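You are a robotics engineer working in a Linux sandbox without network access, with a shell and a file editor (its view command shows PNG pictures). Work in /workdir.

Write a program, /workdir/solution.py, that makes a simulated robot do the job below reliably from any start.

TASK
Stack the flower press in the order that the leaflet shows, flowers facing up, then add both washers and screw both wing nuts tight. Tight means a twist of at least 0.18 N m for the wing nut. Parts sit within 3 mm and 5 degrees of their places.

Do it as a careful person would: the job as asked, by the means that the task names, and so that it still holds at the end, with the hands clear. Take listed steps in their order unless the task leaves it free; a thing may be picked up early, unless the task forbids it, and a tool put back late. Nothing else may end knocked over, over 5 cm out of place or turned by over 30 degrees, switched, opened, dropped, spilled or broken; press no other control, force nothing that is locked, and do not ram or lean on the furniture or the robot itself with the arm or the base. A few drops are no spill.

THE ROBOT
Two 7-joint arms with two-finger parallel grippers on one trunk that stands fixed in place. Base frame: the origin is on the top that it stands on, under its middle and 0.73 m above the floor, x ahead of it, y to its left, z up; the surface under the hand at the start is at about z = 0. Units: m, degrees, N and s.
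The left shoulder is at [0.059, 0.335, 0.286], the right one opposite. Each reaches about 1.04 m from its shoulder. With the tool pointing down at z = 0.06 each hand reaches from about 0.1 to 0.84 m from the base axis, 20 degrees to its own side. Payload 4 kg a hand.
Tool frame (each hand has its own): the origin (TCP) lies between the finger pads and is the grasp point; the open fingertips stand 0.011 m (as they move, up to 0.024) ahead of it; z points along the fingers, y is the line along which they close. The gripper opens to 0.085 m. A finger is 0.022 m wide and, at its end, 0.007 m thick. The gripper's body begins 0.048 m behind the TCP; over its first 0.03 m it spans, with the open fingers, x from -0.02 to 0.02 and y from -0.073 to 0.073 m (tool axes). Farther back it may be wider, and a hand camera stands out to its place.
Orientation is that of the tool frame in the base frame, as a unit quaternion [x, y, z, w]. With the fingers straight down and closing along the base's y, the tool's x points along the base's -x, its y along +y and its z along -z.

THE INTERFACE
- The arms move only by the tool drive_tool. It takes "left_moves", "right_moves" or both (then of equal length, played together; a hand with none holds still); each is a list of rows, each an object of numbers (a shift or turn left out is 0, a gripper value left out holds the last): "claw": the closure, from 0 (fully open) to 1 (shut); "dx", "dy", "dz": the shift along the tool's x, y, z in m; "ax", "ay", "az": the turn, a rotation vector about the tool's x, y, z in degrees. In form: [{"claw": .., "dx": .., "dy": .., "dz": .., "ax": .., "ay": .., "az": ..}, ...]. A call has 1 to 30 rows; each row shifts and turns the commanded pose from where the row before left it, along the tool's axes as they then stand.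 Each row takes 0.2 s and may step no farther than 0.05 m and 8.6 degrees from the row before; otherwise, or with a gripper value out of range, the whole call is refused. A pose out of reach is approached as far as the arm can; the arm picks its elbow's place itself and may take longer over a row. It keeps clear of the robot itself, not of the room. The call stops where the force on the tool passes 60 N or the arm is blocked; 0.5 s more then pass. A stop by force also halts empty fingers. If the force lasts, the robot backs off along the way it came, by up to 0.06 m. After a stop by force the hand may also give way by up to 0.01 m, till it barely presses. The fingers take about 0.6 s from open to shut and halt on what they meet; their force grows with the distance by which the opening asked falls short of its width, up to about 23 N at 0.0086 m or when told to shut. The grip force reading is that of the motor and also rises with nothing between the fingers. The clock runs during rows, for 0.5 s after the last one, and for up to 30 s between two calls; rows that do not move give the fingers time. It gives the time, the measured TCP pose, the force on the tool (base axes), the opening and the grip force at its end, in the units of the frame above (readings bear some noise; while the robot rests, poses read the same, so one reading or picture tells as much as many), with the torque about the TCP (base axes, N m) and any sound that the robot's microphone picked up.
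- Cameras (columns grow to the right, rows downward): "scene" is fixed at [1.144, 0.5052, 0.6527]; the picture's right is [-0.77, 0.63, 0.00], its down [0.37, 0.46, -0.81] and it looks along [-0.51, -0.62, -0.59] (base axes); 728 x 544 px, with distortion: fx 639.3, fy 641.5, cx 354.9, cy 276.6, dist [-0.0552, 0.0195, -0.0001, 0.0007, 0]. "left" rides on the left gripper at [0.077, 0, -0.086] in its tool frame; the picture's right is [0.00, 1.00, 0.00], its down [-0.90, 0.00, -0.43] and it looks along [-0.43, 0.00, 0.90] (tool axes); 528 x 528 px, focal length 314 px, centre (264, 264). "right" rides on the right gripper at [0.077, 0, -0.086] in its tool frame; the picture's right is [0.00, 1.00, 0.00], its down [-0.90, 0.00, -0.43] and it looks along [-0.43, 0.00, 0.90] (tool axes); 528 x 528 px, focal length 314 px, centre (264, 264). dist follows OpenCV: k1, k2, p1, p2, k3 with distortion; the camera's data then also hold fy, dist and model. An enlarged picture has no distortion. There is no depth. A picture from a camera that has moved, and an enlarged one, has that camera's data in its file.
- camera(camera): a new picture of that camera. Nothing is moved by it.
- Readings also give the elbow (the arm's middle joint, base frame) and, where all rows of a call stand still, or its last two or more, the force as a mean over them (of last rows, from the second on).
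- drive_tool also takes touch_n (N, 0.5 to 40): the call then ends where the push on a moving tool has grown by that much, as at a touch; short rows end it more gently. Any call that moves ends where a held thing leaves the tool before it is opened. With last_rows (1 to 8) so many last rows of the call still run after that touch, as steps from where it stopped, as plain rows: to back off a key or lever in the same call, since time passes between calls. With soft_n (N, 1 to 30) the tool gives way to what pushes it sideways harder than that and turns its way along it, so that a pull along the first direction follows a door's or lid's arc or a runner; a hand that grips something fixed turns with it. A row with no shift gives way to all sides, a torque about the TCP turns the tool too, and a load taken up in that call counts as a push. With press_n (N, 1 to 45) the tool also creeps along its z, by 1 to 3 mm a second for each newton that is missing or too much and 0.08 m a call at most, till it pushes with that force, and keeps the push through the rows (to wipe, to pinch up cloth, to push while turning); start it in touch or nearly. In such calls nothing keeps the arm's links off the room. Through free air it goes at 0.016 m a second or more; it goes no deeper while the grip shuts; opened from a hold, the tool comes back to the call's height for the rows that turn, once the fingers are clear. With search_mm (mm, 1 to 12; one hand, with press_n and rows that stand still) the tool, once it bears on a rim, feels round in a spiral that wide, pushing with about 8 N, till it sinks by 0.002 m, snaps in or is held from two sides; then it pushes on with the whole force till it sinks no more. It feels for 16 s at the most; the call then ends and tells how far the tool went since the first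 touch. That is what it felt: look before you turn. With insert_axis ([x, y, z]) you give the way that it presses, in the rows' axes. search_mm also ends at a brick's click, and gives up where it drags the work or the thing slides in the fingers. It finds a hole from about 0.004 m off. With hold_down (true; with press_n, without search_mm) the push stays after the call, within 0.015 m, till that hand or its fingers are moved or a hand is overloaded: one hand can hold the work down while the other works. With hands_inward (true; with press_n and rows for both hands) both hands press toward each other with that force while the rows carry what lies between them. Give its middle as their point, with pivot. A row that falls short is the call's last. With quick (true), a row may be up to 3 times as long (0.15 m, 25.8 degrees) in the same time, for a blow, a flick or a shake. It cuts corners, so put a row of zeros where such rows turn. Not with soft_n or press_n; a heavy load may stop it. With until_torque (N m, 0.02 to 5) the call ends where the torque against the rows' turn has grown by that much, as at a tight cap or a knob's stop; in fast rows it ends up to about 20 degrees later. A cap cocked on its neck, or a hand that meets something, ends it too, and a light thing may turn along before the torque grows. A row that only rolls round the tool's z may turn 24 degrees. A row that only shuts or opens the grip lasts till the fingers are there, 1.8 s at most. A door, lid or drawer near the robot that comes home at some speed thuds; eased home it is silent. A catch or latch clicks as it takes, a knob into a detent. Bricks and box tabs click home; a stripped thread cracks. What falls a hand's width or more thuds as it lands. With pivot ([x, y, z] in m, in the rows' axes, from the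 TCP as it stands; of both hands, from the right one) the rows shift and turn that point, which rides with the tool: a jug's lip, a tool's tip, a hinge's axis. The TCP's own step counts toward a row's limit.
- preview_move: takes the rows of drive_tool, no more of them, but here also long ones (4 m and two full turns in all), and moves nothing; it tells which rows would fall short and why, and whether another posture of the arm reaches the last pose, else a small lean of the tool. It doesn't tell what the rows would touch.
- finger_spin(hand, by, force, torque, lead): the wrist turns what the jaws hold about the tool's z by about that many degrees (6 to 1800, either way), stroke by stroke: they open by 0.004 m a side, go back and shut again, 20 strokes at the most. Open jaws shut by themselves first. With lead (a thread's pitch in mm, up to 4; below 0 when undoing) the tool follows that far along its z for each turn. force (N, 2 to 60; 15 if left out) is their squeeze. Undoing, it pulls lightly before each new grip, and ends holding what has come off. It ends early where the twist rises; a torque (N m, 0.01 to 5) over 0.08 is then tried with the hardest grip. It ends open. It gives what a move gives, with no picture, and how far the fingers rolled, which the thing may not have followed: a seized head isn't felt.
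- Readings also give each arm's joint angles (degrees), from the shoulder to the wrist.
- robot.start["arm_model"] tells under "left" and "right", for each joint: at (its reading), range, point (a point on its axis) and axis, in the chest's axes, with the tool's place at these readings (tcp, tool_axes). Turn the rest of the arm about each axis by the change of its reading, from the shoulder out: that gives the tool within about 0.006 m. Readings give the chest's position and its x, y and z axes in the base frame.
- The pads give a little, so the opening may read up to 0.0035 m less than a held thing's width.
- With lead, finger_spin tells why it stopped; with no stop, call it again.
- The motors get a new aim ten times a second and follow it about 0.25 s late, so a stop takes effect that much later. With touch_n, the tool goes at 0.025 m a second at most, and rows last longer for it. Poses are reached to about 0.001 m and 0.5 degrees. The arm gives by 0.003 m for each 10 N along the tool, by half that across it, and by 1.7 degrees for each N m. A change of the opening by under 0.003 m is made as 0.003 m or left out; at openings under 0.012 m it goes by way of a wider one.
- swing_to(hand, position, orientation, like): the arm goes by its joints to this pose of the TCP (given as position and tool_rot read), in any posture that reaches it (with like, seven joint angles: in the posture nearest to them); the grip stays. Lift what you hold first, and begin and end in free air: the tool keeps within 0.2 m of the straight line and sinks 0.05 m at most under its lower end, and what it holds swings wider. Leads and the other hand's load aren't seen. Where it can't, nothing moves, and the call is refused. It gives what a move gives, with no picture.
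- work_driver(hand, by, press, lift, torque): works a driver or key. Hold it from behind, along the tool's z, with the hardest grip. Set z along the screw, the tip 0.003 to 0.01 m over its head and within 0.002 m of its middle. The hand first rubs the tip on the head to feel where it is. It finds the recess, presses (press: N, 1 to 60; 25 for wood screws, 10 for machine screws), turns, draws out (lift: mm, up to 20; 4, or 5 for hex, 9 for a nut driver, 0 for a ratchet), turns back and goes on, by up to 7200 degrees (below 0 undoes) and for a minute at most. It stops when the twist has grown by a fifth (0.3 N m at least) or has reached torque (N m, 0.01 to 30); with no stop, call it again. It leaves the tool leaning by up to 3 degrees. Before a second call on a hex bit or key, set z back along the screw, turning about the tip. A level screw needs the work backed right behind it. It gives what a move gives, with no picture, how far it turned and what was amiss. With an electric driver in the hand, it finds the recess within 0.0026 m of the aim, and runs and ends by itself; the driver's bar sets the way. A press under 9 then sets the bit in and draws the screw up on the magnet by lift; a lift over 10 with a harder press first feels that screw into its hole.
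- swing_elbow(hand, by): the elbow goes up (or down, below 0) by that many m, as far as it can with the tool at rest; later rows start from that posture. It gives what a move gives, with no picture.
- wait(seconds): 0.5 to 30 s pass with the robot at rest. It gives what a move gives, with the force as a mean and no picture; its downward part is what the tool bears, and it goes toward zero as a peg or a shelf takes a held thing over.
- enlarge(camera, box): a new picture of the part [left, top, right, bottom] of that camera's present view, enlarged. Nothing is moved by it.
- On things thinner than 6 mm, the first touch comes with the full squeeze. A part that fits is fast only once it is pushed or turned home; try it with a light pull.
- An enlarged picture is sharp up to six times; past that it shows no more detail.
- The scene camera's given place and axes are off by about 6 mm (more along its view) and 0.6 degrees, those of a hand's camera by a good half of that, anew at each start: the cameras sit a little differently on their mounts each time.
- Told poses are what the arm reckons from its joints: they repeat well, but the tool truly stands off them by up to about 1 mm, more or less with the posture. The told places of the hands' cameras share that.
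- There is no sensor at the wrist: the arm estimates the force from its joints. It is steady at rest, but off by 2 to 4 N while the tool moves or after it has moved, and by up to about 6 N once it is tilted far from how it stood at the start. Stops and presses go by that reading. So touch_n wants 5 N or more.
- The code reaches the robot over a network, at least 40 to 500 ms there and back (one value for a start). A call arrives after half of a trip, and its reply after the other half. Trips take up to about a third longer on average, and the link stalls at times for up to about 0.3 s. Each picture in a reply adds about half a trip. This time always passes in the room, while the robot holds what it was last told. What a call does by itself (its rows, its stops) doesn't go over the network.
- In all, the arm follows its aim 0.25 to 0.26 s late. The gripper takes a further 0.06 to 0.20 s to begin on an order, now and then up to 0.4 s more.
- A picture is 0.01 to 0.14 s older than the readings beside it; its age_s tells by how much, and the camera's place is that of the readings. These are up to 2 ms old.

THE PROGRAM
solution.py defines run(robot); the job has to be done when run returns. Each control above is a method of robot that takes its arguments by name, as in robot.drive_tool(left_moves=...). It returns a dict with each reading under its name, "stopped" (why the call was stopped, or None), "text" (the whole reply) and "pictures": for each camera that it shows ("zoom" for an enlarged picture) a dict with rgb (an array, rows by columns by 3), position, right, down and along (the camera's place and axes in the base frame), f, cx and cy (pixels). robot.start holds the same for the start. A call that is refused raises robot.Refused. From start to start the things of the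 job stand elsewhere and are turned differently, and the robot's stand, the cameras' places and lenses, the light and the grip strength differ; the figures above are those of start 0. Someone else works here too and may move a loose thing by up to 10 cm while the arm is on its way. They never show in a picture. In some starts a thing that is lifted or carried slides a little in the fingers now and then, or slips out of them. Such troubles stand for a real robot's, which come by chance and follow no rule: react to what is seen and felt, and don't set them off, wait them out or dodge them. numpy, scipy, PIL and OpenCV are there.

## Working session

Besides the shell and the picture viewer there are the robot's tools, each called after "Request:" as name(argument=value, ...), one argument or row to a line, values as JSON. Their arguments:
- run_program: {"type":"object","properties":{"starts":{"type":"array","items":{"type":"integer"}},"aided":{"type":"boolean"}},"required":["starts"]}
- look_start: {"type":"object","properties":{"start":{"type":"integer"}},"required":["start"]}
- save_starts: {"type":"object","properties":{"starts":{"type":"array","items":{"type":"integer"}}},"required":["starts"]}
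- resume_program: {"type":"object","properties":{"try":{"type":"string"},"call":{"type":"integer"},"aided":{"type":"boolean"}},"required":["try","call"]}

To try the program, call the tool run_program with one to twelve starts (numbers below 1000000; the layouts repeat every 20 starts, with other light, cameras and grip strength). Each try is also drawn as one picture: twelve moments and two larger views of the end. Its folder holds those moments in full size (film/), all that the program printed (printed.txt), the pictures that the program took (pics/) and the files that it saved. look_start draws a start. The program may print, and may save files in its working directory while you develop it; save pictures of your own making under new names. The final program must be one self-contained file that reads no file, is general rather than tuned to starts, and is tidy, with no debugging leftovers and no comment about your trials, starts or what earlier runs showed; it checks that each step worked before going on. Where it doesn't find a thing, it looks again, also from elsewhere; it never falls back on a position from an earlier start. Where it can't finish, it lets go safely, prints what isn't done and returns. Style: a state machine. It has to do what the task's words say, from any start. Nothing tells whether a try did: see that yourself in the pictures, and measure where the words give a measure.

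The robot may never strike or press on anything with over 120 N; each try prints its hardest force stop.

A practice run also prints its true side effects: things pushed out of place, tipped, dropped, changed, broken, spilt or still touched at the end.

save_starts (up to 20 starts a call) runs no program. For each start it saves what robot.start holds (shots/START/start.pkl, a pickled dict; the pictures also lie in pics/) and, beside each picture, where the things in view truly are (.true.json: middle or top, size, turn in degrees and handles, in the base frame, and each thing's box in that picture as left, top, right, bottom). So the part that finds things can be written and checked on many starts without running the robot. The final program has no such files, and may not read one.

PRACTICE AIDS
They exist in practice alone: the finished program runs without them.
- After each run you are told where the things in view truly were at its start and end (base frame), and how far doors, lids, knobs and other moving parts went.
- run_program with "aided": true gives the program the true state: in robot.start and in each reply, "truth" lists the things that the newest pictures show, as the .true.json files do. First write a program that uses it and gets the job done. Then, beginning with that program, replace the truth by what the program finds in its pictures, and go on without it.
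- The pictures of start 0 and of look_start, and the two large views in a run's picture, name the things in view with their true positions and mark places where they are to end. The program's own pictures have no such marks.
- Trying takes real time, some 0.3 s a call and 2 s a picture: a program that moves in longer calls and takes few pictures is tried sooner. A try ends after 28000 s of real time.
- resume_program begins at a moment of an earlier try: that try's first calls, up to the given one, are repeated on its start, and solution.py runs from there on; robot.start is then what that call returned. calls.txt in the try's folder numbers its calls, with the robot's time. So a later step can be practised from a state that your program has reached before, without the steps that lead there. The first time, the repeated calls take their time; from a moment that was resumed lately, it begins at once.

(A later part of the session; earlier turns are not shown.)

```bash
cd /workdir; cat dev/p1_geometry.py dev/p2_vision.py
```

```text
"""Assemble a flower press with a two-armed robot.

The leaflet gives the order of the sheets. Each sheet, the lid and the washers are
threaded onto the two bolts of the base; each wing nut is stood up, set on its bolt
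and turned until it is tight. The file holds, in this order: geometry, vision, the
arms, and the state machine that does the job.
"""
import copy
import itertools
from collections import Counter
from dataclasses import dataclass

import cv2
import numpy as np
from scipy.optimize import least_squares
from scipy.spatial.transform import Rotation

# Sizes of the kit (m).
PLATE_SIZE = (0.160, 0.055)
HOLE_X = 0.066
HOLE_RADIUS = 0.0038
FLOWERS = ("fern", "poppy", "marigold", "lavender")
KIT = (*FLOWERS, *5 * ["spacer"], "lid")
THICKNESS = {"base": 0.014, "lid": 0.012, "spacer": 0.004, **dict.fromkeys(FLOWERS, 0.0025)}
BOARD_SIZE = (0.76, 0.33)
BOARD_Z = 0.008
RAIL_Z = 0.015
BOLT_TOP_Z = 0.074
BOLT_RADIUS = 0.003
BOLT_FLAT_RADIUS = 0.002
BOLT_CHAMFER = 0.0012
WASHER_RADIUS = 0.009
WASHER_BORE = 0.0033
WASHER_THICKNESS = 0.0016
HUB_RADIUS = 0.0067
HUB_HEIGHT = 0.009
WING_RADIUS = 0.017
WING_TIP = 0.012
NUT_HEIGHT = 0.0186
THREAD_PITCH = 0.001
WING_OUTLINE = 0.001 * np.array([(6.7, 1.5), (9.2, 2.2), (16.5, 10.5), (16.9, 12.0), (16.2, 16.0),
                                 (14.9, 17.9), (13.0, 18.6), (9.7, 18.0), (8.6, 16.8), (5.2, 9.0)])
LEAFLET_SIZE = (0.420, 0.3035)
LEAFLET_SLOPE = np.radians(60.0)
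LEAFLET_CELL = (0.0803, 0.088)
LEAFLET_TOP_ROW = 0.0765

UP = np.array([0.0, 0.0, 1.0])


class Setback(Exception):
    """A step did not work out; the state machine decides how to go on."""


# ---------------------------------------------------------------- geometry

def unit(v):
    return v / np.maximum(np.linalg.norm(v, axis=-1, keepdims=True), 1e-12)


def wrap(angle, period=360.0):
    return (angle + period / 2) % period - period / 2


def heading(angle):
    """Level unit vector at an angle (degrees) from the base's x."""
    a = np.radians(angle)
    return np.stack([np.cos(a), np.sin(a), np.zeros_like(a)], axis=-1)


def bearing(v):
    return float(np.degrees(np.arctan2(v[1], v[0])))


def at_height(point, z):
    return np.array([point[0], point[1], z])


def gap(a, b):
    """Level distance between two points."""
    return float(np.hypot(a[0] - b[0], a[1] - b[1]))


def rigid(rotation, origin):
    frame = np.eye(4)
    frame[:3, :3], frame[:3, 3] = rotation, origin
    return frame


def level_frame(origin, yaw):
    return rigid(Rotation.from_euler("z", yaw, degrees=True).as_matrix(), origin)


def translated(frame, shift):
    return rigid(frame[:3, :3], frame[:3, 3] + shift)


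def nudge(step):
    """Frame for a small shift (m) and rotation vector (radians)."""
    return rigid(cv2.Rodrigues(np.array(step[3:6], float))[0], step[:3])


def apply(frame, points):
    return np.asarray(points) @ frame[:3, :3].T + frame[:3, 3]


def invert(frame):
    return rigid(frame[:3, :3].T, -frame[:3, :3].T @ frame[:3, 3])


def tilt_of(frame):
    return float(np.degrees(np.arccos(np.clip(frame[2, 2], -1, 1))))


def box_corners(xs, ys, zs):
    return np.array(list(itertools.product(xs, ys, zs)))


def ring(radius, count, z=0.0):
    """Points on a circle about the z axis, and their outward normals."""
    normals = heading(np.arange(count) * 360.0 / count)
    return normals * radius + z * UP, normals


def fingertip_reach(opening):
    """How far the fingertips stand ahead of the TCP; they swing forward as they close."""
    return float(np.interp(opening, [0.0, 0.017, 0.034, 0.055, 0.07, 0.085],
                           [0.0240, 0.0238, 0.0227, 0.0196, 0.0160, 0.0110]))


# ---------------------------------------------------------------- vision

class View:
    """A picture with the camera that took it. `mount` corrects the camera's told place."""

    def __init__(self, picture, mount=None):
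        axes = np.column_stack([picture["right"], picture["down"], picture["along"]])
        self.told = rigid(Rotation.from_matrix(axes).as_matrix(), picture["position"])
        self.mount = np.eye(4) if mount is None else mount
        self.focal = np.array([picture["f"], picture.get("fy", picture["f"])], float)
        self.centre = np.array([picture["cx"], picture["cy"]], float)
        self.dist = picture.get("dist")
        self.rgb = cv2.GaussianBlur(np.asarray(picture["rgb"], np.float32), (0, 0), 0.7)
        self.size = np.array(self.rgb.shape[1::-1])
        self.clear = np.ones(self.rgb.shape[:2], np.float32)
        self.tool = None

    @property
    def frame(self):
        return self.told @ self.mount

    def project(self, points):
        local = apply(invert(self.frame), points)
        flat = local[..., :2] / np.maximum(local[..., 2:], 1e-3)
        if self.dist is not None:
            r2 = np.minimum((flat ** 2).sum(-1, keepdims=True), 1.0)
            flat = flat * (1 + self.dist[0] * r2 + self.dist[1] * r2 ** 2)
        return flat * self.focal + self.centre

    def pixels_per_metre(self, point):
        return self.focal[0] / max(apply(invert(self.frame), point)[2], 0.02)

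    def at_level(self, point, z):
        """The place at another height that lies on the same line of sight as a point."""
        eye = self.frame[:3, 3]
        return eye + (point - eye) * (eye[2] - z) / (eye[2] - point[2])

    def settle(self, frame, z, tolerance):
        """One picture tells little of distance: a fitted frame that is near an expected height is put at it."""
        return rigid(frame[:3, :3], self.at_level(frame[:3, 3], z)) if abs(frame[2, 3] - z) < tolerance else frame

    def without(self, *bodies):
        """The same picture, but searches leave out what lies behind the convex bodies with these corners."""
        view = copy.copy(self)
        view.clear = self.clear.copy()
        for corners in bodies:
            outline = np.clip(self.project(corners), -2e4, 2e4).astype(np.int32)
            cv2.fillConvexPoly(view.clear, cv2.convexHull(outline), 0.0)
        return view

    def sample(self, pixels):
        """Colours at a 2-D array of pixel places, and whether each place is in clear view."""
        places = np.clip(pixels - 0.5, -1e4, 1e4).astype(np.float32)
        colours = cv2.remap(self.rgb, places, None, cv2.INTER_LINEAR, borderMode=cv2.BORDER_REPLICATE)
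        return colours, cv2.remap(self.clear, places, None, cv2.INTER_LINEAR) > 0.99

    def sees(self, points):
        return self.sample(self.project(np.atleast_2d(points))[None])[1][0]


class Patch:
    """A picture redrawn to scale on a rectangle in the xy plane of a frame."""

    def __init__(self, view, frame, size, pitch):
        self.frame, self.pitch = frame, pitch
        counts = [int(round(s / pitch / 2)) for s in size]
        self.x, self.y = np.meshgrid(*[np.arange(-n, n + 1) * pitch for n in counts])
        self.points = apply(frame, np.stack([self.x, self.y, 0 * self.x], -1))
        self.rgb, self.seen = view.sample(view.project(self.points))

    def colour(self, where=True):
        chosen = self.seen & where
        return np.median(self.rgb[chosen], axis=0) if chosen.any() else np.zeros(3)


def log_colour(rgb):
    return np.log(rgb + 12.0)


def shifted(image, dx, dy):
    """The image as seen from a place dx, dy pixels farther on."""
    return cv2.warpAffine(image, np.float32([[1, 0, -dx], [0, 1, -dy]]), image.shape[1::-1])


def best_peaks(score, floor, spacing, most):
    """Rows and columns of the highest separate peaks of a score map."""
    score = score.copy()
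    for _ in range(most):
        row, column = np.unravel_index(np.argmax(score), score.shape)
        if score[row, column] < floor:
            return
        yield row, column
        cv2.circle(score, (int(column), int(row)), int(spacing), -1e9, -1)


def find_rectangle(patch, feature, size, contrast):
    """The rectangle of this size inside which the feature stands out most: (score, centre, yaw)."""
    rows, columns = patch.seen.shape
    side = int(np.hypot(rows, columns)) + 2
    length, width = size[0] / patch.pitch, size[1] / patch.pitch
    layers = np.dstack([feature(patch.rgb), patch.seen]).astype(np.float32)
    best = np.full((rows, columns), -1.0, np.float32)
    best_angle = np.zeros((rows, columns))
    for angle in np.arange(0.0, 180.0, 2.0):
        turn = cv2.getRotationMatrix2D(((columns - 1) / 2, (rows - 1) / 2), angle, 1.0)
        turn[:, 2] += (side - columns) / 2, (side - rows) / 2
        turned = cv2.warpAffine(layers, turn, (side, side))
        sides = []
        for dx, dy, span, offset in ((0, 1, (int(length), 1), width / 2), (1, 0, (1, int(width)), length / 2)):
            ahead, behind = shifted(turned, 2 * dx, 2 * dy), shifted(turned, -2 * dx, -2 * dy)
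            rise = (ahead[..., 0] - behind[..., 0]) * (ahead[..., 1] * behind[..., 1] > 0.99)
            rise = cv2.blur(np.clip(rise / contrast, -1, 1), span)
            sides += [shifted(rise, -offset * dx, -offset * dy), -shifted(rise, offset * dx, offset * dy)]
        score = 0.3 * (sides[0] + sides[1]) + 0.2 * (sides[2] + sides[3])
        score = cv2.warpAffine(score, turn, (columns, rows), flags=cv2.INTER_LINEAR | cv2.WARP_INVERSE_MAP)
        best_angle[score > best] = angle
        best = np.maximum(best, score)
    peak = np.unravel_index(best.argmax(), best.shape)
    return float(best[peak]), patch.points[peak], bearing(patch.frame[:3, 0]) + best_angle[peak]


def edge_directions(patch):
    """Cosine and sine of twice each edge's direction, highest on the crest of clear edges."""
    light = log_colour(patch.rgb)
    gx, gy = (cv2.Sobel(light, cv2.CV_32F, *order, scale=0.125) for order in ((1, 0), (0, 1)))
    xx, xy, yy = (gx * gx).sum(-1), (gx * gy).sum(-1), (gy * gy).sum(-1)
    seen = cv2.erode(patch.seen.astype(np.float32), np.ones((3, 3)))
    weight = seen / (0.6 * (xx + yy) + cv2.GaussianBlur(xx + yy, (0, 0), 3.5) + 0.008 ** 2)
    return (xx - yy) * weight, 2 * xy * weight


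def cast_flat(points, eye):
    """Where points appear in the xy plane when seen from the eye."""
    return (eye + (points - eye) * (eye[2] / (eye[2] - points[..., 2:])))[..., :2]


def outline_scores(view, outline, frame, size, pitch, yaws=(0.0,)):
    """Slide an outline over a region of the frame's xy plane; scores are about 1 where edges bear it out.

    Gives the region's patch and, for each place in it, the best score and the yaw that gave it.
    """
    eye = apply(invert(frame), view.frame[:3, 3])
    half = int(np.linalg.norm(cast_flat(outline[0], eye), axis=1).max() / pitch) + 2
    patch = Patch(view, frame, np.add(size, 2 * half * pitch), pitch)
    fields = edge_directions(patch)
    best, best_yaw = np.zeros((2, *patch.seen.shape), np.float32)
    for yaw in yaws:
        flat, ahead = (cast_flat(apply(level_frame(0 * UP, yaw), points), eye) / pitch
                       for points in (outline[0], outline[0] + 1e-4 * outline[2]))
        tx, ty = unit(ahead - flat).T
        score = 0.0
        for field, weights in zip(fields, (ty * ty - tx * tx, -2 * tx * ty)):
            kernel = np.zeros((2 * half + 1, 2 * half + 1), np.float32)
            for corner in itertools.product((0, 1), repeat=2):
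                cells = np.floor(flat).astype(int) + corner
                np.add.at(kernel, tuple((cells + half).T[::-1]), weights * np.prod(1 - np.abs(flat - cells), axis=1))
            score = score + cv2.filter2D(field, -1, kernel / len(flat))
        best_yaw[score > best] = yaw + bearing(frame[:3, 0])
        best = np.maximum(best, score)
    return patch, best * (np.abs(patch.x) <= size[0] / 2) * (np.abs(patch.y) <= size[1] / 2), best_yaw


def seek(view, outline, guess, radius, pitch):
    """The place, level with a guess and near it, where an outline fits best, and its score."""
    patch, score, _ = outline_scores(view, outline, level_frame(guess, 0.0), (2 * radius, 2 * radius), pitch)
    peak = np.unravel_index(score.argmax(), score.shape)
    near = np.hypot(patch.x - patch.x[peak], patch.y - patch.y[peak]) < 4 * pitch
    crest = np.maximum(score - 0.7 * score[peak], 1e-9) * near
    return (patch.points * crest[..., None]).sum((0, 1)) / crest.sum(), float(score[peak])


def match_edges(view, points, normals, reach, feature=None):
    """Look along each outline normal for the edge.

    With a feature, the edge is its steepest outward fall; without, the innermost strong
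    change of colour. Gives the edge pixels, the normals in the picture and which were found.
    """
    pixels = view.project(points)
    tangents = unit(view.project(points + 1e-4 * normals[1]) - pixels)
    across = tangents[:, ::-1] * [1, -1]
    outward = view.project(points + 1e-4 * normals[0]) - pixels
    across *= np.where((across * outward).sum(-1, keepdims=True) < 0, -1, 1)
    scale = view.pixels_per_metre(points.mean(0))
    span = int(max(reach * scale, 2.0) * 2) + 2
    steps = np.arange(-span, span + 1) / 2
    line = pixels[:, None] + steps[None, :, None] * across[:, None]
    looks = [view.sample(line + side * tangents[:, None]) for side in (-1.5, 0.0, 1.5)]
    colours = np.mean([look[0] for look in looks], axis=0)
    if feature is None:
        strength = np.linalg.norm(colours[:, 2:] - colours[:, :-2], axis=-1) / (colours.mean((1, 2))[:, None] + 20)
    else:
        values = feature(colours)
        strength = values[:, :-2] - values[:, 2:]
    inner = strength[:, 1:-1]
    crest = (inner >= strength[:, :-2]) & (inner > strength[:, 2:]) & (inner > 0.035)
    crest &= inner >= (0.45 if feature is None else 0.999) * (inner * crest).max(1, keepdims=True)
    index = crest.argmax(1) + 1
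    before, here, after = (strength[np.arange(len(points)), index + k] for k in (-1, 0, 1))
    offset = steps[index + 1] + 0.25 * (after - before) / np.maximum(2 * here - before - after, 1e-6)
    seen = looks[1][1].all(1)
    return pixels + offset[:, None] * across, across, crest.any(1) & seen, seen


def fit_outline(views, outline, frame, spread, reaches, feature=None):
    """Move a frame until the outline that rides on it lies on the edges in the pictures.

    `outline` is (points, outward normals, tangents) in the frame; `spread` says how far the
    frame may be off along and about its own axes. Gives the frame and its support: the share
    of the outline in sight that edges bear out, or 0 if too little of it is in sight.
    """
    points, directions = outline[0], np.array(outline[1:])
    spread, step = np.asarray(spread, float), np.zeros(6)

    def misses(scaled, matches):
        placed = apply(frame @ nudge(scaled * spread), points)
        return [((view.project(placed) - edge) * across).sum(-1)
                for view, (edge, across, _, _) in zip(views, matches)]

    for reach in reaches:
        now = frame @ nudge(step * spread)
        matches = [match_edges(view, apply(now, points), directions @ now[:3, :3].T, reach, feature)
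                   for view in views]
        slack = [max(0.5, reach * view.pixels_per_metre(now[:3, 3]) / 5) for view in views]

        def residuals(scaled):
            parts = [(miss / s)[match[2]] for miss, s, match in zip(misses(scaled, matches), slack, matches)]
            errors = np.concatenate(parts)
            return np.concatenate([np.sign(errors) * np.sqrt(np.log1p(errors ** 2)), scaled])

        step = least_squares(residuals, step, max_nfev=15).x
    borne = [match[2] & (np.abs(miss) < 2.5 * s) for miss, s, match in zip(misses(step, matches), slack, matches)]
    seen = np.any([match[3] for match in matches], axis=0)
    frame = frame @ nudge(step * spread)
    show(views, points, frame, np.where(seen, np.any(borne, axis=0), np.nan))
    return frame, float(np.any(borne, axis=0)[seen].mean()) if seen.mean() > 0.35 else 0.0


def rectangle_outline(size, hole_places=()):
    """Edge of a rectangle about the origin, and the rims of the holes in it."""
    x, y = size[0] / 2, size[1] / 2
    pairs = [((t * x, s * y, 0), (0, s, 0)) for s in (1, -1) for t in np.linspace(-0.96, 0.96, 36)]
    pairs += [((s * x, t * y, 0), (s, 0, 0)) for s in (1, -1) for t in np.linspace(-0.9, 0.9, 16)]
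    pairs += [(p + (place, 0, 0), -n) for place in hole_places for p, n in zip(*ring(HOLE_RADIUS, 20))]
    points, normals = np.array(pairs, float).transpose(1, 0, 2)
    return points, normals, np.cross(UP, normals)


def ring_outline(radius, bore=None):
    """Outline of a flat disc, or of a ring if it has a bore."""
    points, normals = ring(radius, 60)
    if bore:
        rim, outward = ring(bore, 30)
        points, normals = np.vstack([points, rim]), np.vstack([normals, -outward])
    return points, normals, np.cross(UP, normals)
```

```bash
cd /workdir; cat dev/p3_parts.py
```

```text
# ---------------------------------------------------------------- the board and the leaflet

def blueness(rgb):
    return log_colour(rgb) @ np.float32([0.0, -1.0, 1.0])


def whiteness(rgb):
    return log_colour(rgb).min(-1)


def find_board(view):
    """Frame of the blue board, x along it and y toward the robot."""
    patch = Patch(view, level_frame((0.5, 0.0, BOARD_Z), 0.0), (1.1, 1.4), 0.005)
    score, middle, yaw = find_rectangle(patch, blueness, BOARD_SIZE, 0.12)
    if score < 0.4:
        raise Setback("the board is not in sight")
    return level_frame(middle, yaw if heading(yaw + 90) @ middle < 0 else yaw + 180)


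def board_margin(board, points):
    """How far inside the board's edge points lie, as seen from above."""
    return (np.divide(BOARD_SIZE, 2) - np.abs(apply(invert(board), points)[..., :2])).min(-1)


def board_colour_in(view, board):
    """The board's colour in a picture; the colours of the parts are judged against it."""
    patch = Patch(view, board, np.subtract(BOARD_SIZE, 0.04), 0.004)
    if patch.seen.sum() < 50:
        raise Setback("the board is not in sight")
    tone = log_colour(patch.rgb) @ np.float32([0.87, -0.13, -0.73])
    return patch.colour(tone < np.percentile(tone[patch.seen], 35))


class Ground:
    """Where the board is bare, as far as a picture shows it."""

    PITCH = 0.0015

    def __init__(self, view, board):
        self.board = board
        patch = Patch(view, board, BOARD_SIZE, self.PITCH)
        red, _, blue = np.moveaxis(log_colour(patch.rgb) - log_colour(board_colour_in(view, board)), -1, 0)
        taken = np.uint8(patch.seen & (board_margin(board, patch.points) > 0.01) & (red - blue > 0.3))
        taken = cv2.morphologyEx(taken, cv2.MORPH_OPEN, np.ones((2, 2), np.uint8))
        self.distance = cv2.distanceTransform(1 - taken, cv2.DIST_L2, 5) * self.PITCH

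    def clearance(self, points):
        """Level distance from each point to the nearest thing on the board."""
        cells = apply(invert(self.board), points)[..., 1::-1] / self.PITCH + np.array(self.distance.shape) // 2
        cells = np.clip(cells.round().astype(int), 0, np.array(self.distance.shape) - 1)
        return self.distance[cells[..., 0], cells[..., 1]]


def leaflet_sheet(leaflet):
    """Frame in the middle of the printed sheet, from the frame at the middle of its foot."""
    return leaflet @ nudge([0, 0, 0, LEAFLET_SLOPE, 0, 0]) @ level_frame((0, LEAFLET_SIZE[1] / 2, 0), 0.0)


def fit_leaflet(view, leaflet, spread, reaches):
    sheet = leaflet_sheet(np.eye(4))
    points, normals, tangents = rectangle_outline(LEAFLET_SIZE)
    outline = apply(sheet, points), normals @ sheet[:3, :3].T, tangents @ sheet[:3, :3].T
    return fit_outline([view], outline, leaflet, spread, reaches, whiteness)


def find_leaflet(view, board):
    """Frame of the leaflet, which stands along the edge of the board that is nearer to the robot."""
    fits = []
    for distance in (0.01, 0.05):
        foot = board @ level_frame((0, BOARD_SIZE[1] / 2 + distance, -BOARD_Z), 0.0)
        patch = Patch(view, leaflet_sheet(foot), (0.9, 0.45), 0.004)
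        _, centre, _ = find_rectangle(patch, whiteness, LEAFLET_SIZE, 0.25)
        guess = translated(foot, view.at_level(centre, patch.frame[2, 3]) - patch.frame[:3, 3])
        fits.append(fit_leaflet(view, guess, (0.04, 0.04, 0.01, 0.01, 0.01, 0.08), (0.03, 0.02, 0.01, 0.005)))
    frame, support = max(fits, key=lambda fit: fit[1])
    if support < 0.6:
        raise Setback("the leaflet is not in sight")
    return frame


def flower_in(patch, paper, least):
    """The flower that a patch shows on paper of this colour, and its pixels; None if they are too few."""
    red, green, blue = np.moveaxis(log_colour(patch.rgb) - log_colour(paper), -1, 0)
    tints = {"fern": (green - red > 0.07) & (green - blue > 0.12),
             "poppy": (red - green > 0.45) & (np.abs(green - blue) < 0.5 * (red - green)),
             "marigold": (green - blue > 0.45) & (red > green) & (red - green < 0.45 * (green - blue)),
             "lavender": (blue - green > 0.18) & (red > green)}
    shares = {kind: (tint & patch.seen).mean() * (0.3 if kind == "fern" else 1.0) for kind, tint in tints.items()}
    kind = max(shares, key=shares.get)
    return (kind, tints[kind] & patch.seen) if shares[kind] >= least else (None, None)


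def leaflet_cell(step):
    """Middle of a step's picture on the sheet; the steps are counted from 0."""
    row, column = divmod(step, 5)
    return np.array([(column - 2) * LEAFLET_CELL[0], LEAFLET_TOP_ROW - row * LEAFLET_CELL[1], 0.0])


def leaflet_rules():
    """Outline of the lines between the leaflet's steps, where no drawing comes near them."""
    x, y = np.divide(LEAFLET_CELL, 2) - 0.0007
    pairs = [(leaflet_cell(step) + (t, -y, 0), (0, -1, 0)) for step in range(10) for t in np.linspace(-0.012, 0.004, 6)]
    pairs += [(leaflet_cell(step) + (x, t, 0), (1, 0, 0)) for step in range(10) if step % 5 < 4 for t in (0.017, 0.019, 0.021)]
    points, normals = np.array(pairs, float).transpose(1, 0, 2)
    return points, normals, np.cross(UP, normals)


def read_order(view, leaflet):
    """The parts that the leaflet's steps lay on the base, from the first to the last."""
    leaflet, _ = fit_leaflet(view, leaflet, (0.01, 0.01, 0.01, 0.01, 0.01, 0.03), (0.008, 0.004, 0.002))
    ruled, support = fit_outline([view], leaflet_rules(), leaflet_sheet(leaflet), (0.005, 0.005, 0.002, 0.01, 0.01, 0.01),
                                 (0.007, 0.004, 0.002), whiteness)
    sheet = ruled if support > 0.75 else leaflet_sheet(leaflet)
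    order, redness = [], []
    for step in range(1, len(KIT) + 1):
        cell = sheet @ level_frame(leaflet_cell(step), 0.0)
        paper = Patch(view, cell @ level_frame((-0.008, 0.027, 0.0), 0.0), (0.02, 0.012), 0.001).colour()
        part = Patch(view, cell @ level_frame((0.0, 0.0003 * step - 0.0012, 0.0), -12.0), (0.052, 0.011), 0.0005)
        red, green, blue = log_colour(part.colour(np.abs(part.x) > 0.02)) - log_colour(paper)
        on_paper = red - blue < 0.35
        order.append(flower_in(part, paper, 0.03)[0] if on_paper else "spacer")
        redness.append(0.0 if on_paper else red - green)
    order[int(np.argmax(redness))] = "lid"
    if Counter(order) != Counter(KIT):
        raise Setback("the leaflet cannot be read from here")
    return order


# ---------------------------------------------------------------- the plates

PLATE_EDGE = rectangle_outline(PLATE_SIZE)
PLATE_EDGE_AND_HOLES = rectangle_outline(PLATE_SIZE, (HOLE_X, -HOLE_X))
MATERIAL = {"base": "wood", "lid": "wood", "spacer": "card", **dict.fromkeys(FLOWERS, "paper")}


@dataclass(eq=False)
class Part:
    """A loose part as it was last seen.

    The frame of a plate or washer lies in its top face, a plate's with x toward the head of its
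    print. `under` is the kind of plate that lies on it.
    """
    kind: str
    frame: np.ndarray
    score: float = 1.0
    under: str = None
    view: View = None

    @property
    def centre(self):
        return nut_middle(self.frame) if self.kind == "nut" else self.frame[:3, 3]

    @property
    def yaw(self):
        return bearing(self.frame[:3, 0])

    def corners(self, margin=0.0):
        """Points whose hull holds the part with a margin."""
        if self.kind == "nut":
            points = np.vstack(nut_bodies())
        elif self.kind == "washer":
            points = np.vstack([ring(WASHER_RADIUS, 16, z)[0] for z in (0.0, -WASHER_THICKNESS)])
        else:
            points = box_corners(*np.outer(PLATE_SIZE, (0.5, -0.5)), (0.0, -THICKNESS[self.kind]))
        return apply(self.frame, points + margin * np.sign(points - points.mean(0)))

    def overlap(self, other, margin=0.0):
        """What share of a plate's area two plates have in common as seen from above, and its middle."""
        x, y = np.add(PLATE_SIZE, margin) / 2
        corners = [apply(p.frame, [(x, y, 0), (-x, y, 0), (-x, -y, 0), (x, -y, 0)])[:, :2] for p in (self, other)]
        area, common = cv2.intersectConvexConvex(*[np.float32(c * 1000) for c in corners])
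        if area <= 0:
            return 0.0, None
        return area / 1e6 / np.prod(PLATE_SIZE), at_height(common.reshape(-1, 2).mean(0) / 1000, self.centre[2])

    def is_same(self, other):
        """Whether two sightings of plates have too much in common to be of two plates."""
        return self.overlap(other)[0] > (0.45 if MATERIAL[self.kind] == MATERIAL[other.kind] else 0.8)


def material_of(colours, board_colour):
    """The material that each colour stands for, whether in shade or with a sheen; "" for none."""
    red, green, blue = np.moveaxis(log_colour(colours) - log_colour(board_colour), -1, 0)
    tests = {"": (red - blue < 0.1) | (red < -0.4), "wood": red - green - 0.6 * (green - blue) > 0.165,
             "card": green - blue > 0.27, "paper": red > 0.1}
    return np.select(list(tests.values()), list(tests), "")


def name_plate(view, frame, board_colour):
    """Tell from its colours which part lies in a frame (None if none), and by how much to turn the frame to its head."""
    whole, middle = (Patch(view, frame, (length, 0.048), 0.001) for length in (0.152, 0.112))
    margin = whole.seen & ((np.abs(whole.y) > 0.019) | (np.abs(whole.x) > 0.056))
    ground = whole.colour(margin)
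    material = material_of(ground, board_colour)
    if material == "" or middle.seen.mean() < 0.7 or (material_of(whole.rgb[margin], board_colour) == material).mean() < 0.6:
        return None, 0.0
    if material == "paper":
        kind, printed = flower_in(middle, ground, 0.02)
    else:
        red = log_colour(middle.rgb)[..., 0]
        printed = middle.seen & (np.abs(middle.y) < 0.016) & (red < np.minimum(red[3:7].mean(0), red[-7:-3].mean(0)) - 0.17)
        kind = "lid" if printed.mean() > 0.08 else "spacer" if material == "card" else "base"
    if kind in (None, "spacer", "base"):
        return kind, 0.0
    along, aside = middle.x[printed], np.abs(middle.y[printed])
    lead = -np.cov(along, aside)[0, 1] if kind in ("fern", "lid") else np.median(along)
    return kind, 0.0 if lead > 0 else 180.0


def find_plates(view, frame, size, board_colour):
    """The plates that lie about in a frame's xy plane within a region of it, the clearest first."""
    patch, score, yaws = outline_scores(view, PLATE_EDGE, frame, size, 0.002, np.arange(0.0, 180.0, 2.0))
    plates = []
    for peak in best_peaks(score, 0.55, 0.02 / patch.pitch, 40):
        kind, turn = name_plate(view, level_frame(patch.points[peak], yaws[peak]), board_colour)
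        if kind is None:
            continue
        plate = Part(kind, level_frame(patch.points[peak], yaws[peak] + turn), float(score[peak]))
        if not any(plate.is_same(other) for other in plates):
            plates.append(plate)
    return plates


def fit_plate(view, frame, spread, close_ups=()):
    frame, _ = fit_outline([view], PLATE_EDGE, frame, spread, (0.007, 0.004, 0.002))
    return fit_outline([view, *close_ups], PLATE_EDGE_AND_HOLES, frame, spread, (0.002, 0.001))


def find_held_plate(view, frame, spread):
    """The frame of a plate that may have slid in the fingers."""
    slides = [(0, 0, 0), (0.01, 0, 0), (-0.01, 0, 0), (0, 0, -0.005), (0.02, 0, 0), (-0.02, 0, 0)]
    turns = [(0, 0.2, 0), (0, -0.2, 0), (-frame[2, 1], 0, 0)]
    guesses = [frame @ nudge([*slide, 0, 0, 0]) for slide in slides] + [frame @ nudge([0, 0, 0, *turn]) for turn in turns]
    return max((fit_plate(view, guess, spread) for guess in guesses), key=lambda fit: fit[1])[0]


def measure_plates(view, spot, size, levels, board):
    """The plates that lie around a spot at about these heights, each in the place that its edges give."""
    board_colour, fits, plates = board_colour_in(view, board), [], []
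    for z in levels:
        for plate in find_plates(view, level_frame(at_height(spot, z), 0.0), (size, size), board_colour):
            frame, support = fit_plate(view, plate.frame, (0.01, 0.01, 0.015, 0.08, 0.1, 0.05))
            kind, turn = name_plate(view, frame, board_colour)
            if kind is not None and support > 0.62:
                fits.append(Part(kind, frame @ level_frame(0 * UP, turn), support + plate.score))
    for plate in sorted(fits, key=lambda fit: -fit.score):
        if not any(plate.is_same(other) for other in plates):
            plates.append(plate)
    for pair in itertools.combinations(plates, 2):
        common, middle = pair[0].overlap(pair[1], 0.002)
        if common > 0:
            there = material_of(Patch(view, level_frame(middle, 0.0), (0.012, 0.012), 0.001).colour(), board_colour)
            lower, upper = sorted(pair, key=lambda p: (common > 0.1 and MATERIAL[p.kind] == there, p.centre[2]))
            lower.under = upper.kind
    return plates


# ---------------------------------------------------------------- bolts and washers

def bolt_outline(toward_eye):
    """A bolt's flat top, the far side of its chamfer and the upper end of its shank."""
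    level = unit(at_height(toward_eye, 0.0))
    rim, outward = ring(BOLT_RADIUS, 90, -BOLT_CHAMFER)
    far = outward @ level < 0
    sideways = np.repeat([np.cross(UP, level), np.cross(level, UP)], 16, axis=0)
    flanks = BOLT_RADIUS * sideways - np.outer(BOLT_CHAMFER + np.tile(np.linspace(0, 0.005, 16), 2), UP)
    parts = [ring_outline(BOLT_FLAT_RADIUS), (rim[far], outward[far], np.cross(UP, outward[far])),
             (flanks, sideways, [UP] * len(flanks))]
    return tuple(np.vstack(part) for part in zip(*parts))


def find_bolt(view, guess, radius, scales=(1.0,)):
    """The middle of a bolt's top near a guess, or None. It may look larger or smaller by the scales."""
    guess = at_height(guess, BOLT_TOP_Z)
    points, *directions = bolt_outline(view.frame[:3, 3] - guess)
    place, score = max((seek(view, (scale * points, *directions), guess, radius, 0.00012) for scale in scales),
                       key=lambda found: found[1])
    return place if score > 0.48 else None


def bolt_top(press, end):
    return at_height(apply(press, (end * HOLE_X, 0, 0)), BOLT_TOP_Z)


def press_between(tops):
    """Frame of the press, on the board, from its two bolt tops."""
    return level_frame(at_height((tops[0] + tops[1]) / 2, BOARD_Z), bearing(tops[0] - tops[1]))


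def fit_mount(sightings, press):
    """Where a hand's camera really sits, from sightings (view, end, pixel) of the bolt tops.

    Gives the correction to its told place, the frame of the press and the worst miss left.
    """
    spread = np.array(3 * [0.0035] + 3 * [np.radians(0.35)])

    def press_at(numbers):
        return press @ level_frame((numbers[6] / 1000, numbers[7] / 1000, 0.0), numbers[8])

    def misses(numbers):
        errors = []
        for view, end, pixel in sightings:
            view.mount, top = nudge(numbers[:6] * spread), bolt_top(press_at(numbers), end)
            errors += list((view.project(top) - pixel) / view.pixels_per_metre(top))
        return np.array(errors)

    numbers = least_squares(lambda n: np.concatenate([misses(n) / 0.0003, n[:6]]), np.zeros(9)).x
    return nudge(numbers[:6] * spread), press_at(numbers), np.abs(misses(numbers)).max()


WASHER_OUTLINE = ring_outline(WASHER_RADIUS, WASHER_BORE)


def find_washers(view, frame, size, pitch=0.0007):
    """What looks like a washer in a region of a frame's xy plane."""
    patch, score, _ = outline_scores(view, WASHER_OUTLINE, frame, size, pitch)
    return [Part("washer", level_frame(patch.points[peak], 0.0), float(score[peak]))
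            for peak in best_peaks(score, 0.5, 0.015 / pitch, 4)]


def fit_washer(view, frame, spread):
    return fit_outline([view], WASHER_OUTLINE, frame, (*spread, 1e-4), (0.003, 0.0015, 0.0007))


def measure_washer(views, guess, floor):
    """The frame of the loose washer near a guess, and its support, from close pictures, the newest first.

    It lies flat on a rail or on the floor, or it leans; which way it leans takes two pictures to tell.
    """
    def rated(frame, support):
        supports = [support] + [fit_washer(older, frame, (0.002, 0.002, 0.002, 0.005, 0.005))[1] for older in views[1:]]
        return np.mean(supports) - min(tilt_of(frame) / 100, 0.04 + abs(tilt_of(frame) - 30) / 1000), frame, support

    view = views[0]
    middle, _ = seek(view, WASHER_OUTLINE, guess, 0.006, 0.00015)
    flat, support = fit_washer(view, level_frame(middle, 0.0), (0.004, 0.004, 0.008, 0.03, 0.03))
    for z in (RAIL_Z, floor):
        flat = view.settle(flat, z + WASHER_THICKNESS, 0.003)
    fits = [rated(flat, support)]
    for yaw in range(0, 360, 45) if fits[0][0] < 0.8 or tilt_of(flat) > 4 else ():
        leaning = level_frame(middle, yaw) @ nudge([0, 0, 0, 0, 0.5, 0])
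        fits.append(rated(*fit_washer(view, leaning, (0.004, 0.004, 0.004, 0.2, 0.15))))
    return max(fits, key=lambda fit: fit[0])[1:]


# ---------------------------------------------------------------- wing nuts

def brassiness(rgb):
    red, green, blue = np.moveaxis(log_colour(rgb), -1, 0)
    return np.minimum(2 * green - red - blue, red - blue)


def gleam(rgb):
    """High on brass, also where it glares white."""
    return np.maximum(brassiness(rgb), (rgb[..., :2].min(-1) - 195) / 50)


def nut_bodies():
    """Corners of the hub and the two wings. The nut's z is its axis, from the hub's foot up; x runs along the wings."""
    hub = np.vstack([ring(HUB_RADIUS, 32, z)[0] for z in (0.0, HUB_HEIGHT)])
    return [hub] + [np.array([(side * x, y, z) for x, z in WING_OUTLINE for y in (-0.0014, 0.0014)]) for side in (1, -1)]


def nut_outline(frame, eye):
    """A wing nut's silhouette in its own frame, as seen from the eye."""
    eye = apply(invert(frame), eye)
    across = np.linalg.svd(eye[None])[2][1:].T

    def flat(points):
        return ((points - eye) @ across / ((points - eye) @ -unit(eye))[..., None] * 1000).astype(np.float32)

    bodies = nut_bodies()
    hulls = [body[cv2.convexHull(flat(body), returnPoints=False)[:, 0]] for body in bodies]
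    samples = []
    for hull in hulls:
        others = [flat(other) for other in hulls if other is not hull]
        for a, b in zip(hull, np.roll(hull, -1, axis=0)):
            normal = unit(np.cross(b - a, a - eye))
            normal *= np.sign(normal @ (a - hull.mean(0)))
            count = int(np.ceil(np.linalg.norm(np.cross(b - a, unit(eye))) / 0.0012))
            for point in a + np.outer((np.arange(count) + 0.5) / count, b - a):
                if all(cv2.pointPolygonTest(other, flat(point + 0.0003 * normal).tolist(), False) < 0 for other in others):
                    samples.append((point, normal, unit(b - a)))
    return tuple(np.array(samples).transpose(1, 0, 2))


def fit_nut(view, frame, spread, feature=brassiness):
    support = 0.0
    for reach in (0.003, 0.0015, 0.0008):
        frame, support = fit_outline([view], nut_outline(frame, view.frame[:3, 3]), frame, spread, [reach], feature)
    return frame, support


def nut_middle(nut):
    return apply(nut, HUB_HEIGHT * UP)


# A loose nut stands on its hub, lies on its side, or leans on its hub and wings.
NUT_STANDING = np.eye(4)
NUT_LYING = rigid([[0, 0, 1], [1, 0, 0], [0, 1, 0]], (-HUB_HEIGHT, 0, HUB_RADIUS))
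NUT_ON_WINGS = translated(nudge([0, 0, 0, 0, np.radians(29), 0]) @ NUT_LYING, 0.0013 * UP)
NUT_RESTS = (NUT_STANDING, NUT_LYING, NUT_ON_WINGS)


def brass_in(patch):
    return (np.clip((brassiness(patch.rgb) - 0.25) / 0.25, 0, 1) * patch.seen).astype(np.float32)


def match_nut(view, place, rest, pitch):
    """The best (overlap, frame) of a nut that rests in a given way near a place, by brass and its glare."""
    half = int(0.04 / pitch)
    patch = Patch(view, level_frame(place, 0.0), (0.12, 0.12), pitch)
    brass, eye, matches = brass_in(patch), view.frame[:3, 3] - place, []
    glare = np.float32((patch.rgb[..., :2].min(-1) > 225) | (patch.rgb.min(-1) > 195)) * patch.seen * (1 - brass)
    for yaw in range(0, 180 if rest is NUT_STANDING else 360, 8):
        nut = level_frame(0 * UP, yaw) @ rest
        shape = np.zeros((2 * half + 1, 2 * half + 1), np.float32)
        for body in nut_bodies():
            corners = (cast_flat(apply(nut, body), eye) / pitch + half) * 16
            cv2.fillConvexPoly(shape, cv2.convexHull(corners.astype(np.int32)), 1.0, shift=4)
        around = cv2.dilate(shape, np.ones((17, 17)))
        common, covered = (cv2.filter2D(brass, -1, kernel) for kernel in (shape, around))
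        shining = np.minimum(cv2.filter2D(glare, -1, shape), 2.5 * common)
        overlap = (common + shining) / (shape.sum() + covered - common) * (np.hypot(patch.x, patch.y) < 0.02)
        best = np.unravel_index(overlap.argmax(), overlap.shape)
        matches.append((float(overlap[best]), translated(nut, patch.points[best])))
    return max(matches, key=lambda match: match[0])


def find_nuts(view, frame, size, pitch=0.0008):
    """What looks like a wing nut on a region of a frame's xy plane."""
    patch = Patch(view, frame, size, pitch)
    blobs = best_peaks(cv2.GaussianBlur(brass_in(patch), (0, 0), 0.008 / pitch), 0.04, 0.03 / pitch, 6)
    nuts = []
    for peak in blobs:
        overlap, nut = max((match_nut(view, patch.points[peak], rest, pitch) for rest in NUT_RESTS), key=lambda match: match[0])
        if overlap > 0.3 and all(gap(nut_middle(nut), other.centre) > 0.012 for other in nuts):
            nuts.append(Part("nut", nut, overlap))
    return nuts


def measure_nut(view, place):
    """The frame of the loose nut that rests near a place, from a close picture, and its support."""
    fits = []
    for rest in NUT_RESTS:
        overlap, nut = match_nut(view, place, rest, 0.0006)
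        if rest is NUT_STANDING:
            guesses, spread = [nut], (0.003, 0.003, 0.001, 0.02, 0.02, 0.15)
        else:
            guesses = [nut @ level_frame(0 * UP, roll) for roll in (0, 18, -18)]
            spread = (0.003, 0.001, 0.003, 0.05, 0.15, 0.1)
        for guess in guesses:
            frame, support = fit_nut(view, guess, spread, gleam)
            frame = view.settle(frame, nut[2, 3], 0.004 if rest is NUT_STANDING else 0.0)
            fits.append((support + 0.5 * overlap - abs(tilt_of(frame) - tilt_of(rest)) / 100, frame, support))
    return max(fits, key=lambda fit: fit[0])[1:]


def find_held_nut(view, in_hand):
    """The frame of a nut that may have slid or tipped between the fingers, and its support."""
    middle = translated(np.eye(4), HUB_HEIGHT / 2 * UP)
    slides = [(0, 0, 0), (0.003, 0, 0), (-0.003, 0, 0), (0, 0, -0.003)]
    guesses = [nudge([*slide, 0, 0, 0]) for slide in slides] + [middle @ nudge([0, 0, 0, 0, dip, 0]) @ invert(middle) for dip in (0.25, -0.25)]
    fits = [fit_nut(view, view.tool @ in_hand @ guess, (0.002, 0.001, 0.002, 0.02, 0.1, 0.1)) for guess in guesses]
    return max(fits, key=lambda fit: fit[1])


def find_nut_on_bolt(view, top, seat):
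    """The frame of the nut that sits on a bolt, or None. The bolt's top, seen in its bore, tells how high it sits."""
    fits = []
    for z in np.linspace(seat, BOLT_TOP_Z - 0.002, 3):
        overlap, nut = match_nut(view, at_height(top, z), NUT_STANDING, 0.0006)
        for place in (nut[:3, 3], at_height(top, z)) if overlap > 0.3 else ():
            frame, support = fit_nut(view, rigid(nut[:3, :3], place), (0.0015, 0.0015, 0.003, 0.01, 0.01, 0.15))
            fits.append((support - 10 * gap(frame[:3, 3], top), frame))
    merit, frame = max(fits, key=lambda fit: fit[0], default=(0.0, None))
    if merit < 0.5 or frame[2, 3] < seat - 0.004:
        return None
    flat, score = seek(view, ring_outline(BOLT_FLAT_RADIUS), at_height(frame[:3, 3], BOLT_TOP_Z), 0.002, 0.0001)
    sight = nut_middle(frame) - view.frame[:3, 3]
    if score > 0.55 and gap(sight, 0 * UP) > 0.02:
        frame = translated(frame, sight * ((flat - nut_middle(frame))[:2] @ sight[:2]) / (sight[:2] @ sight[:2]))
    return frame
```

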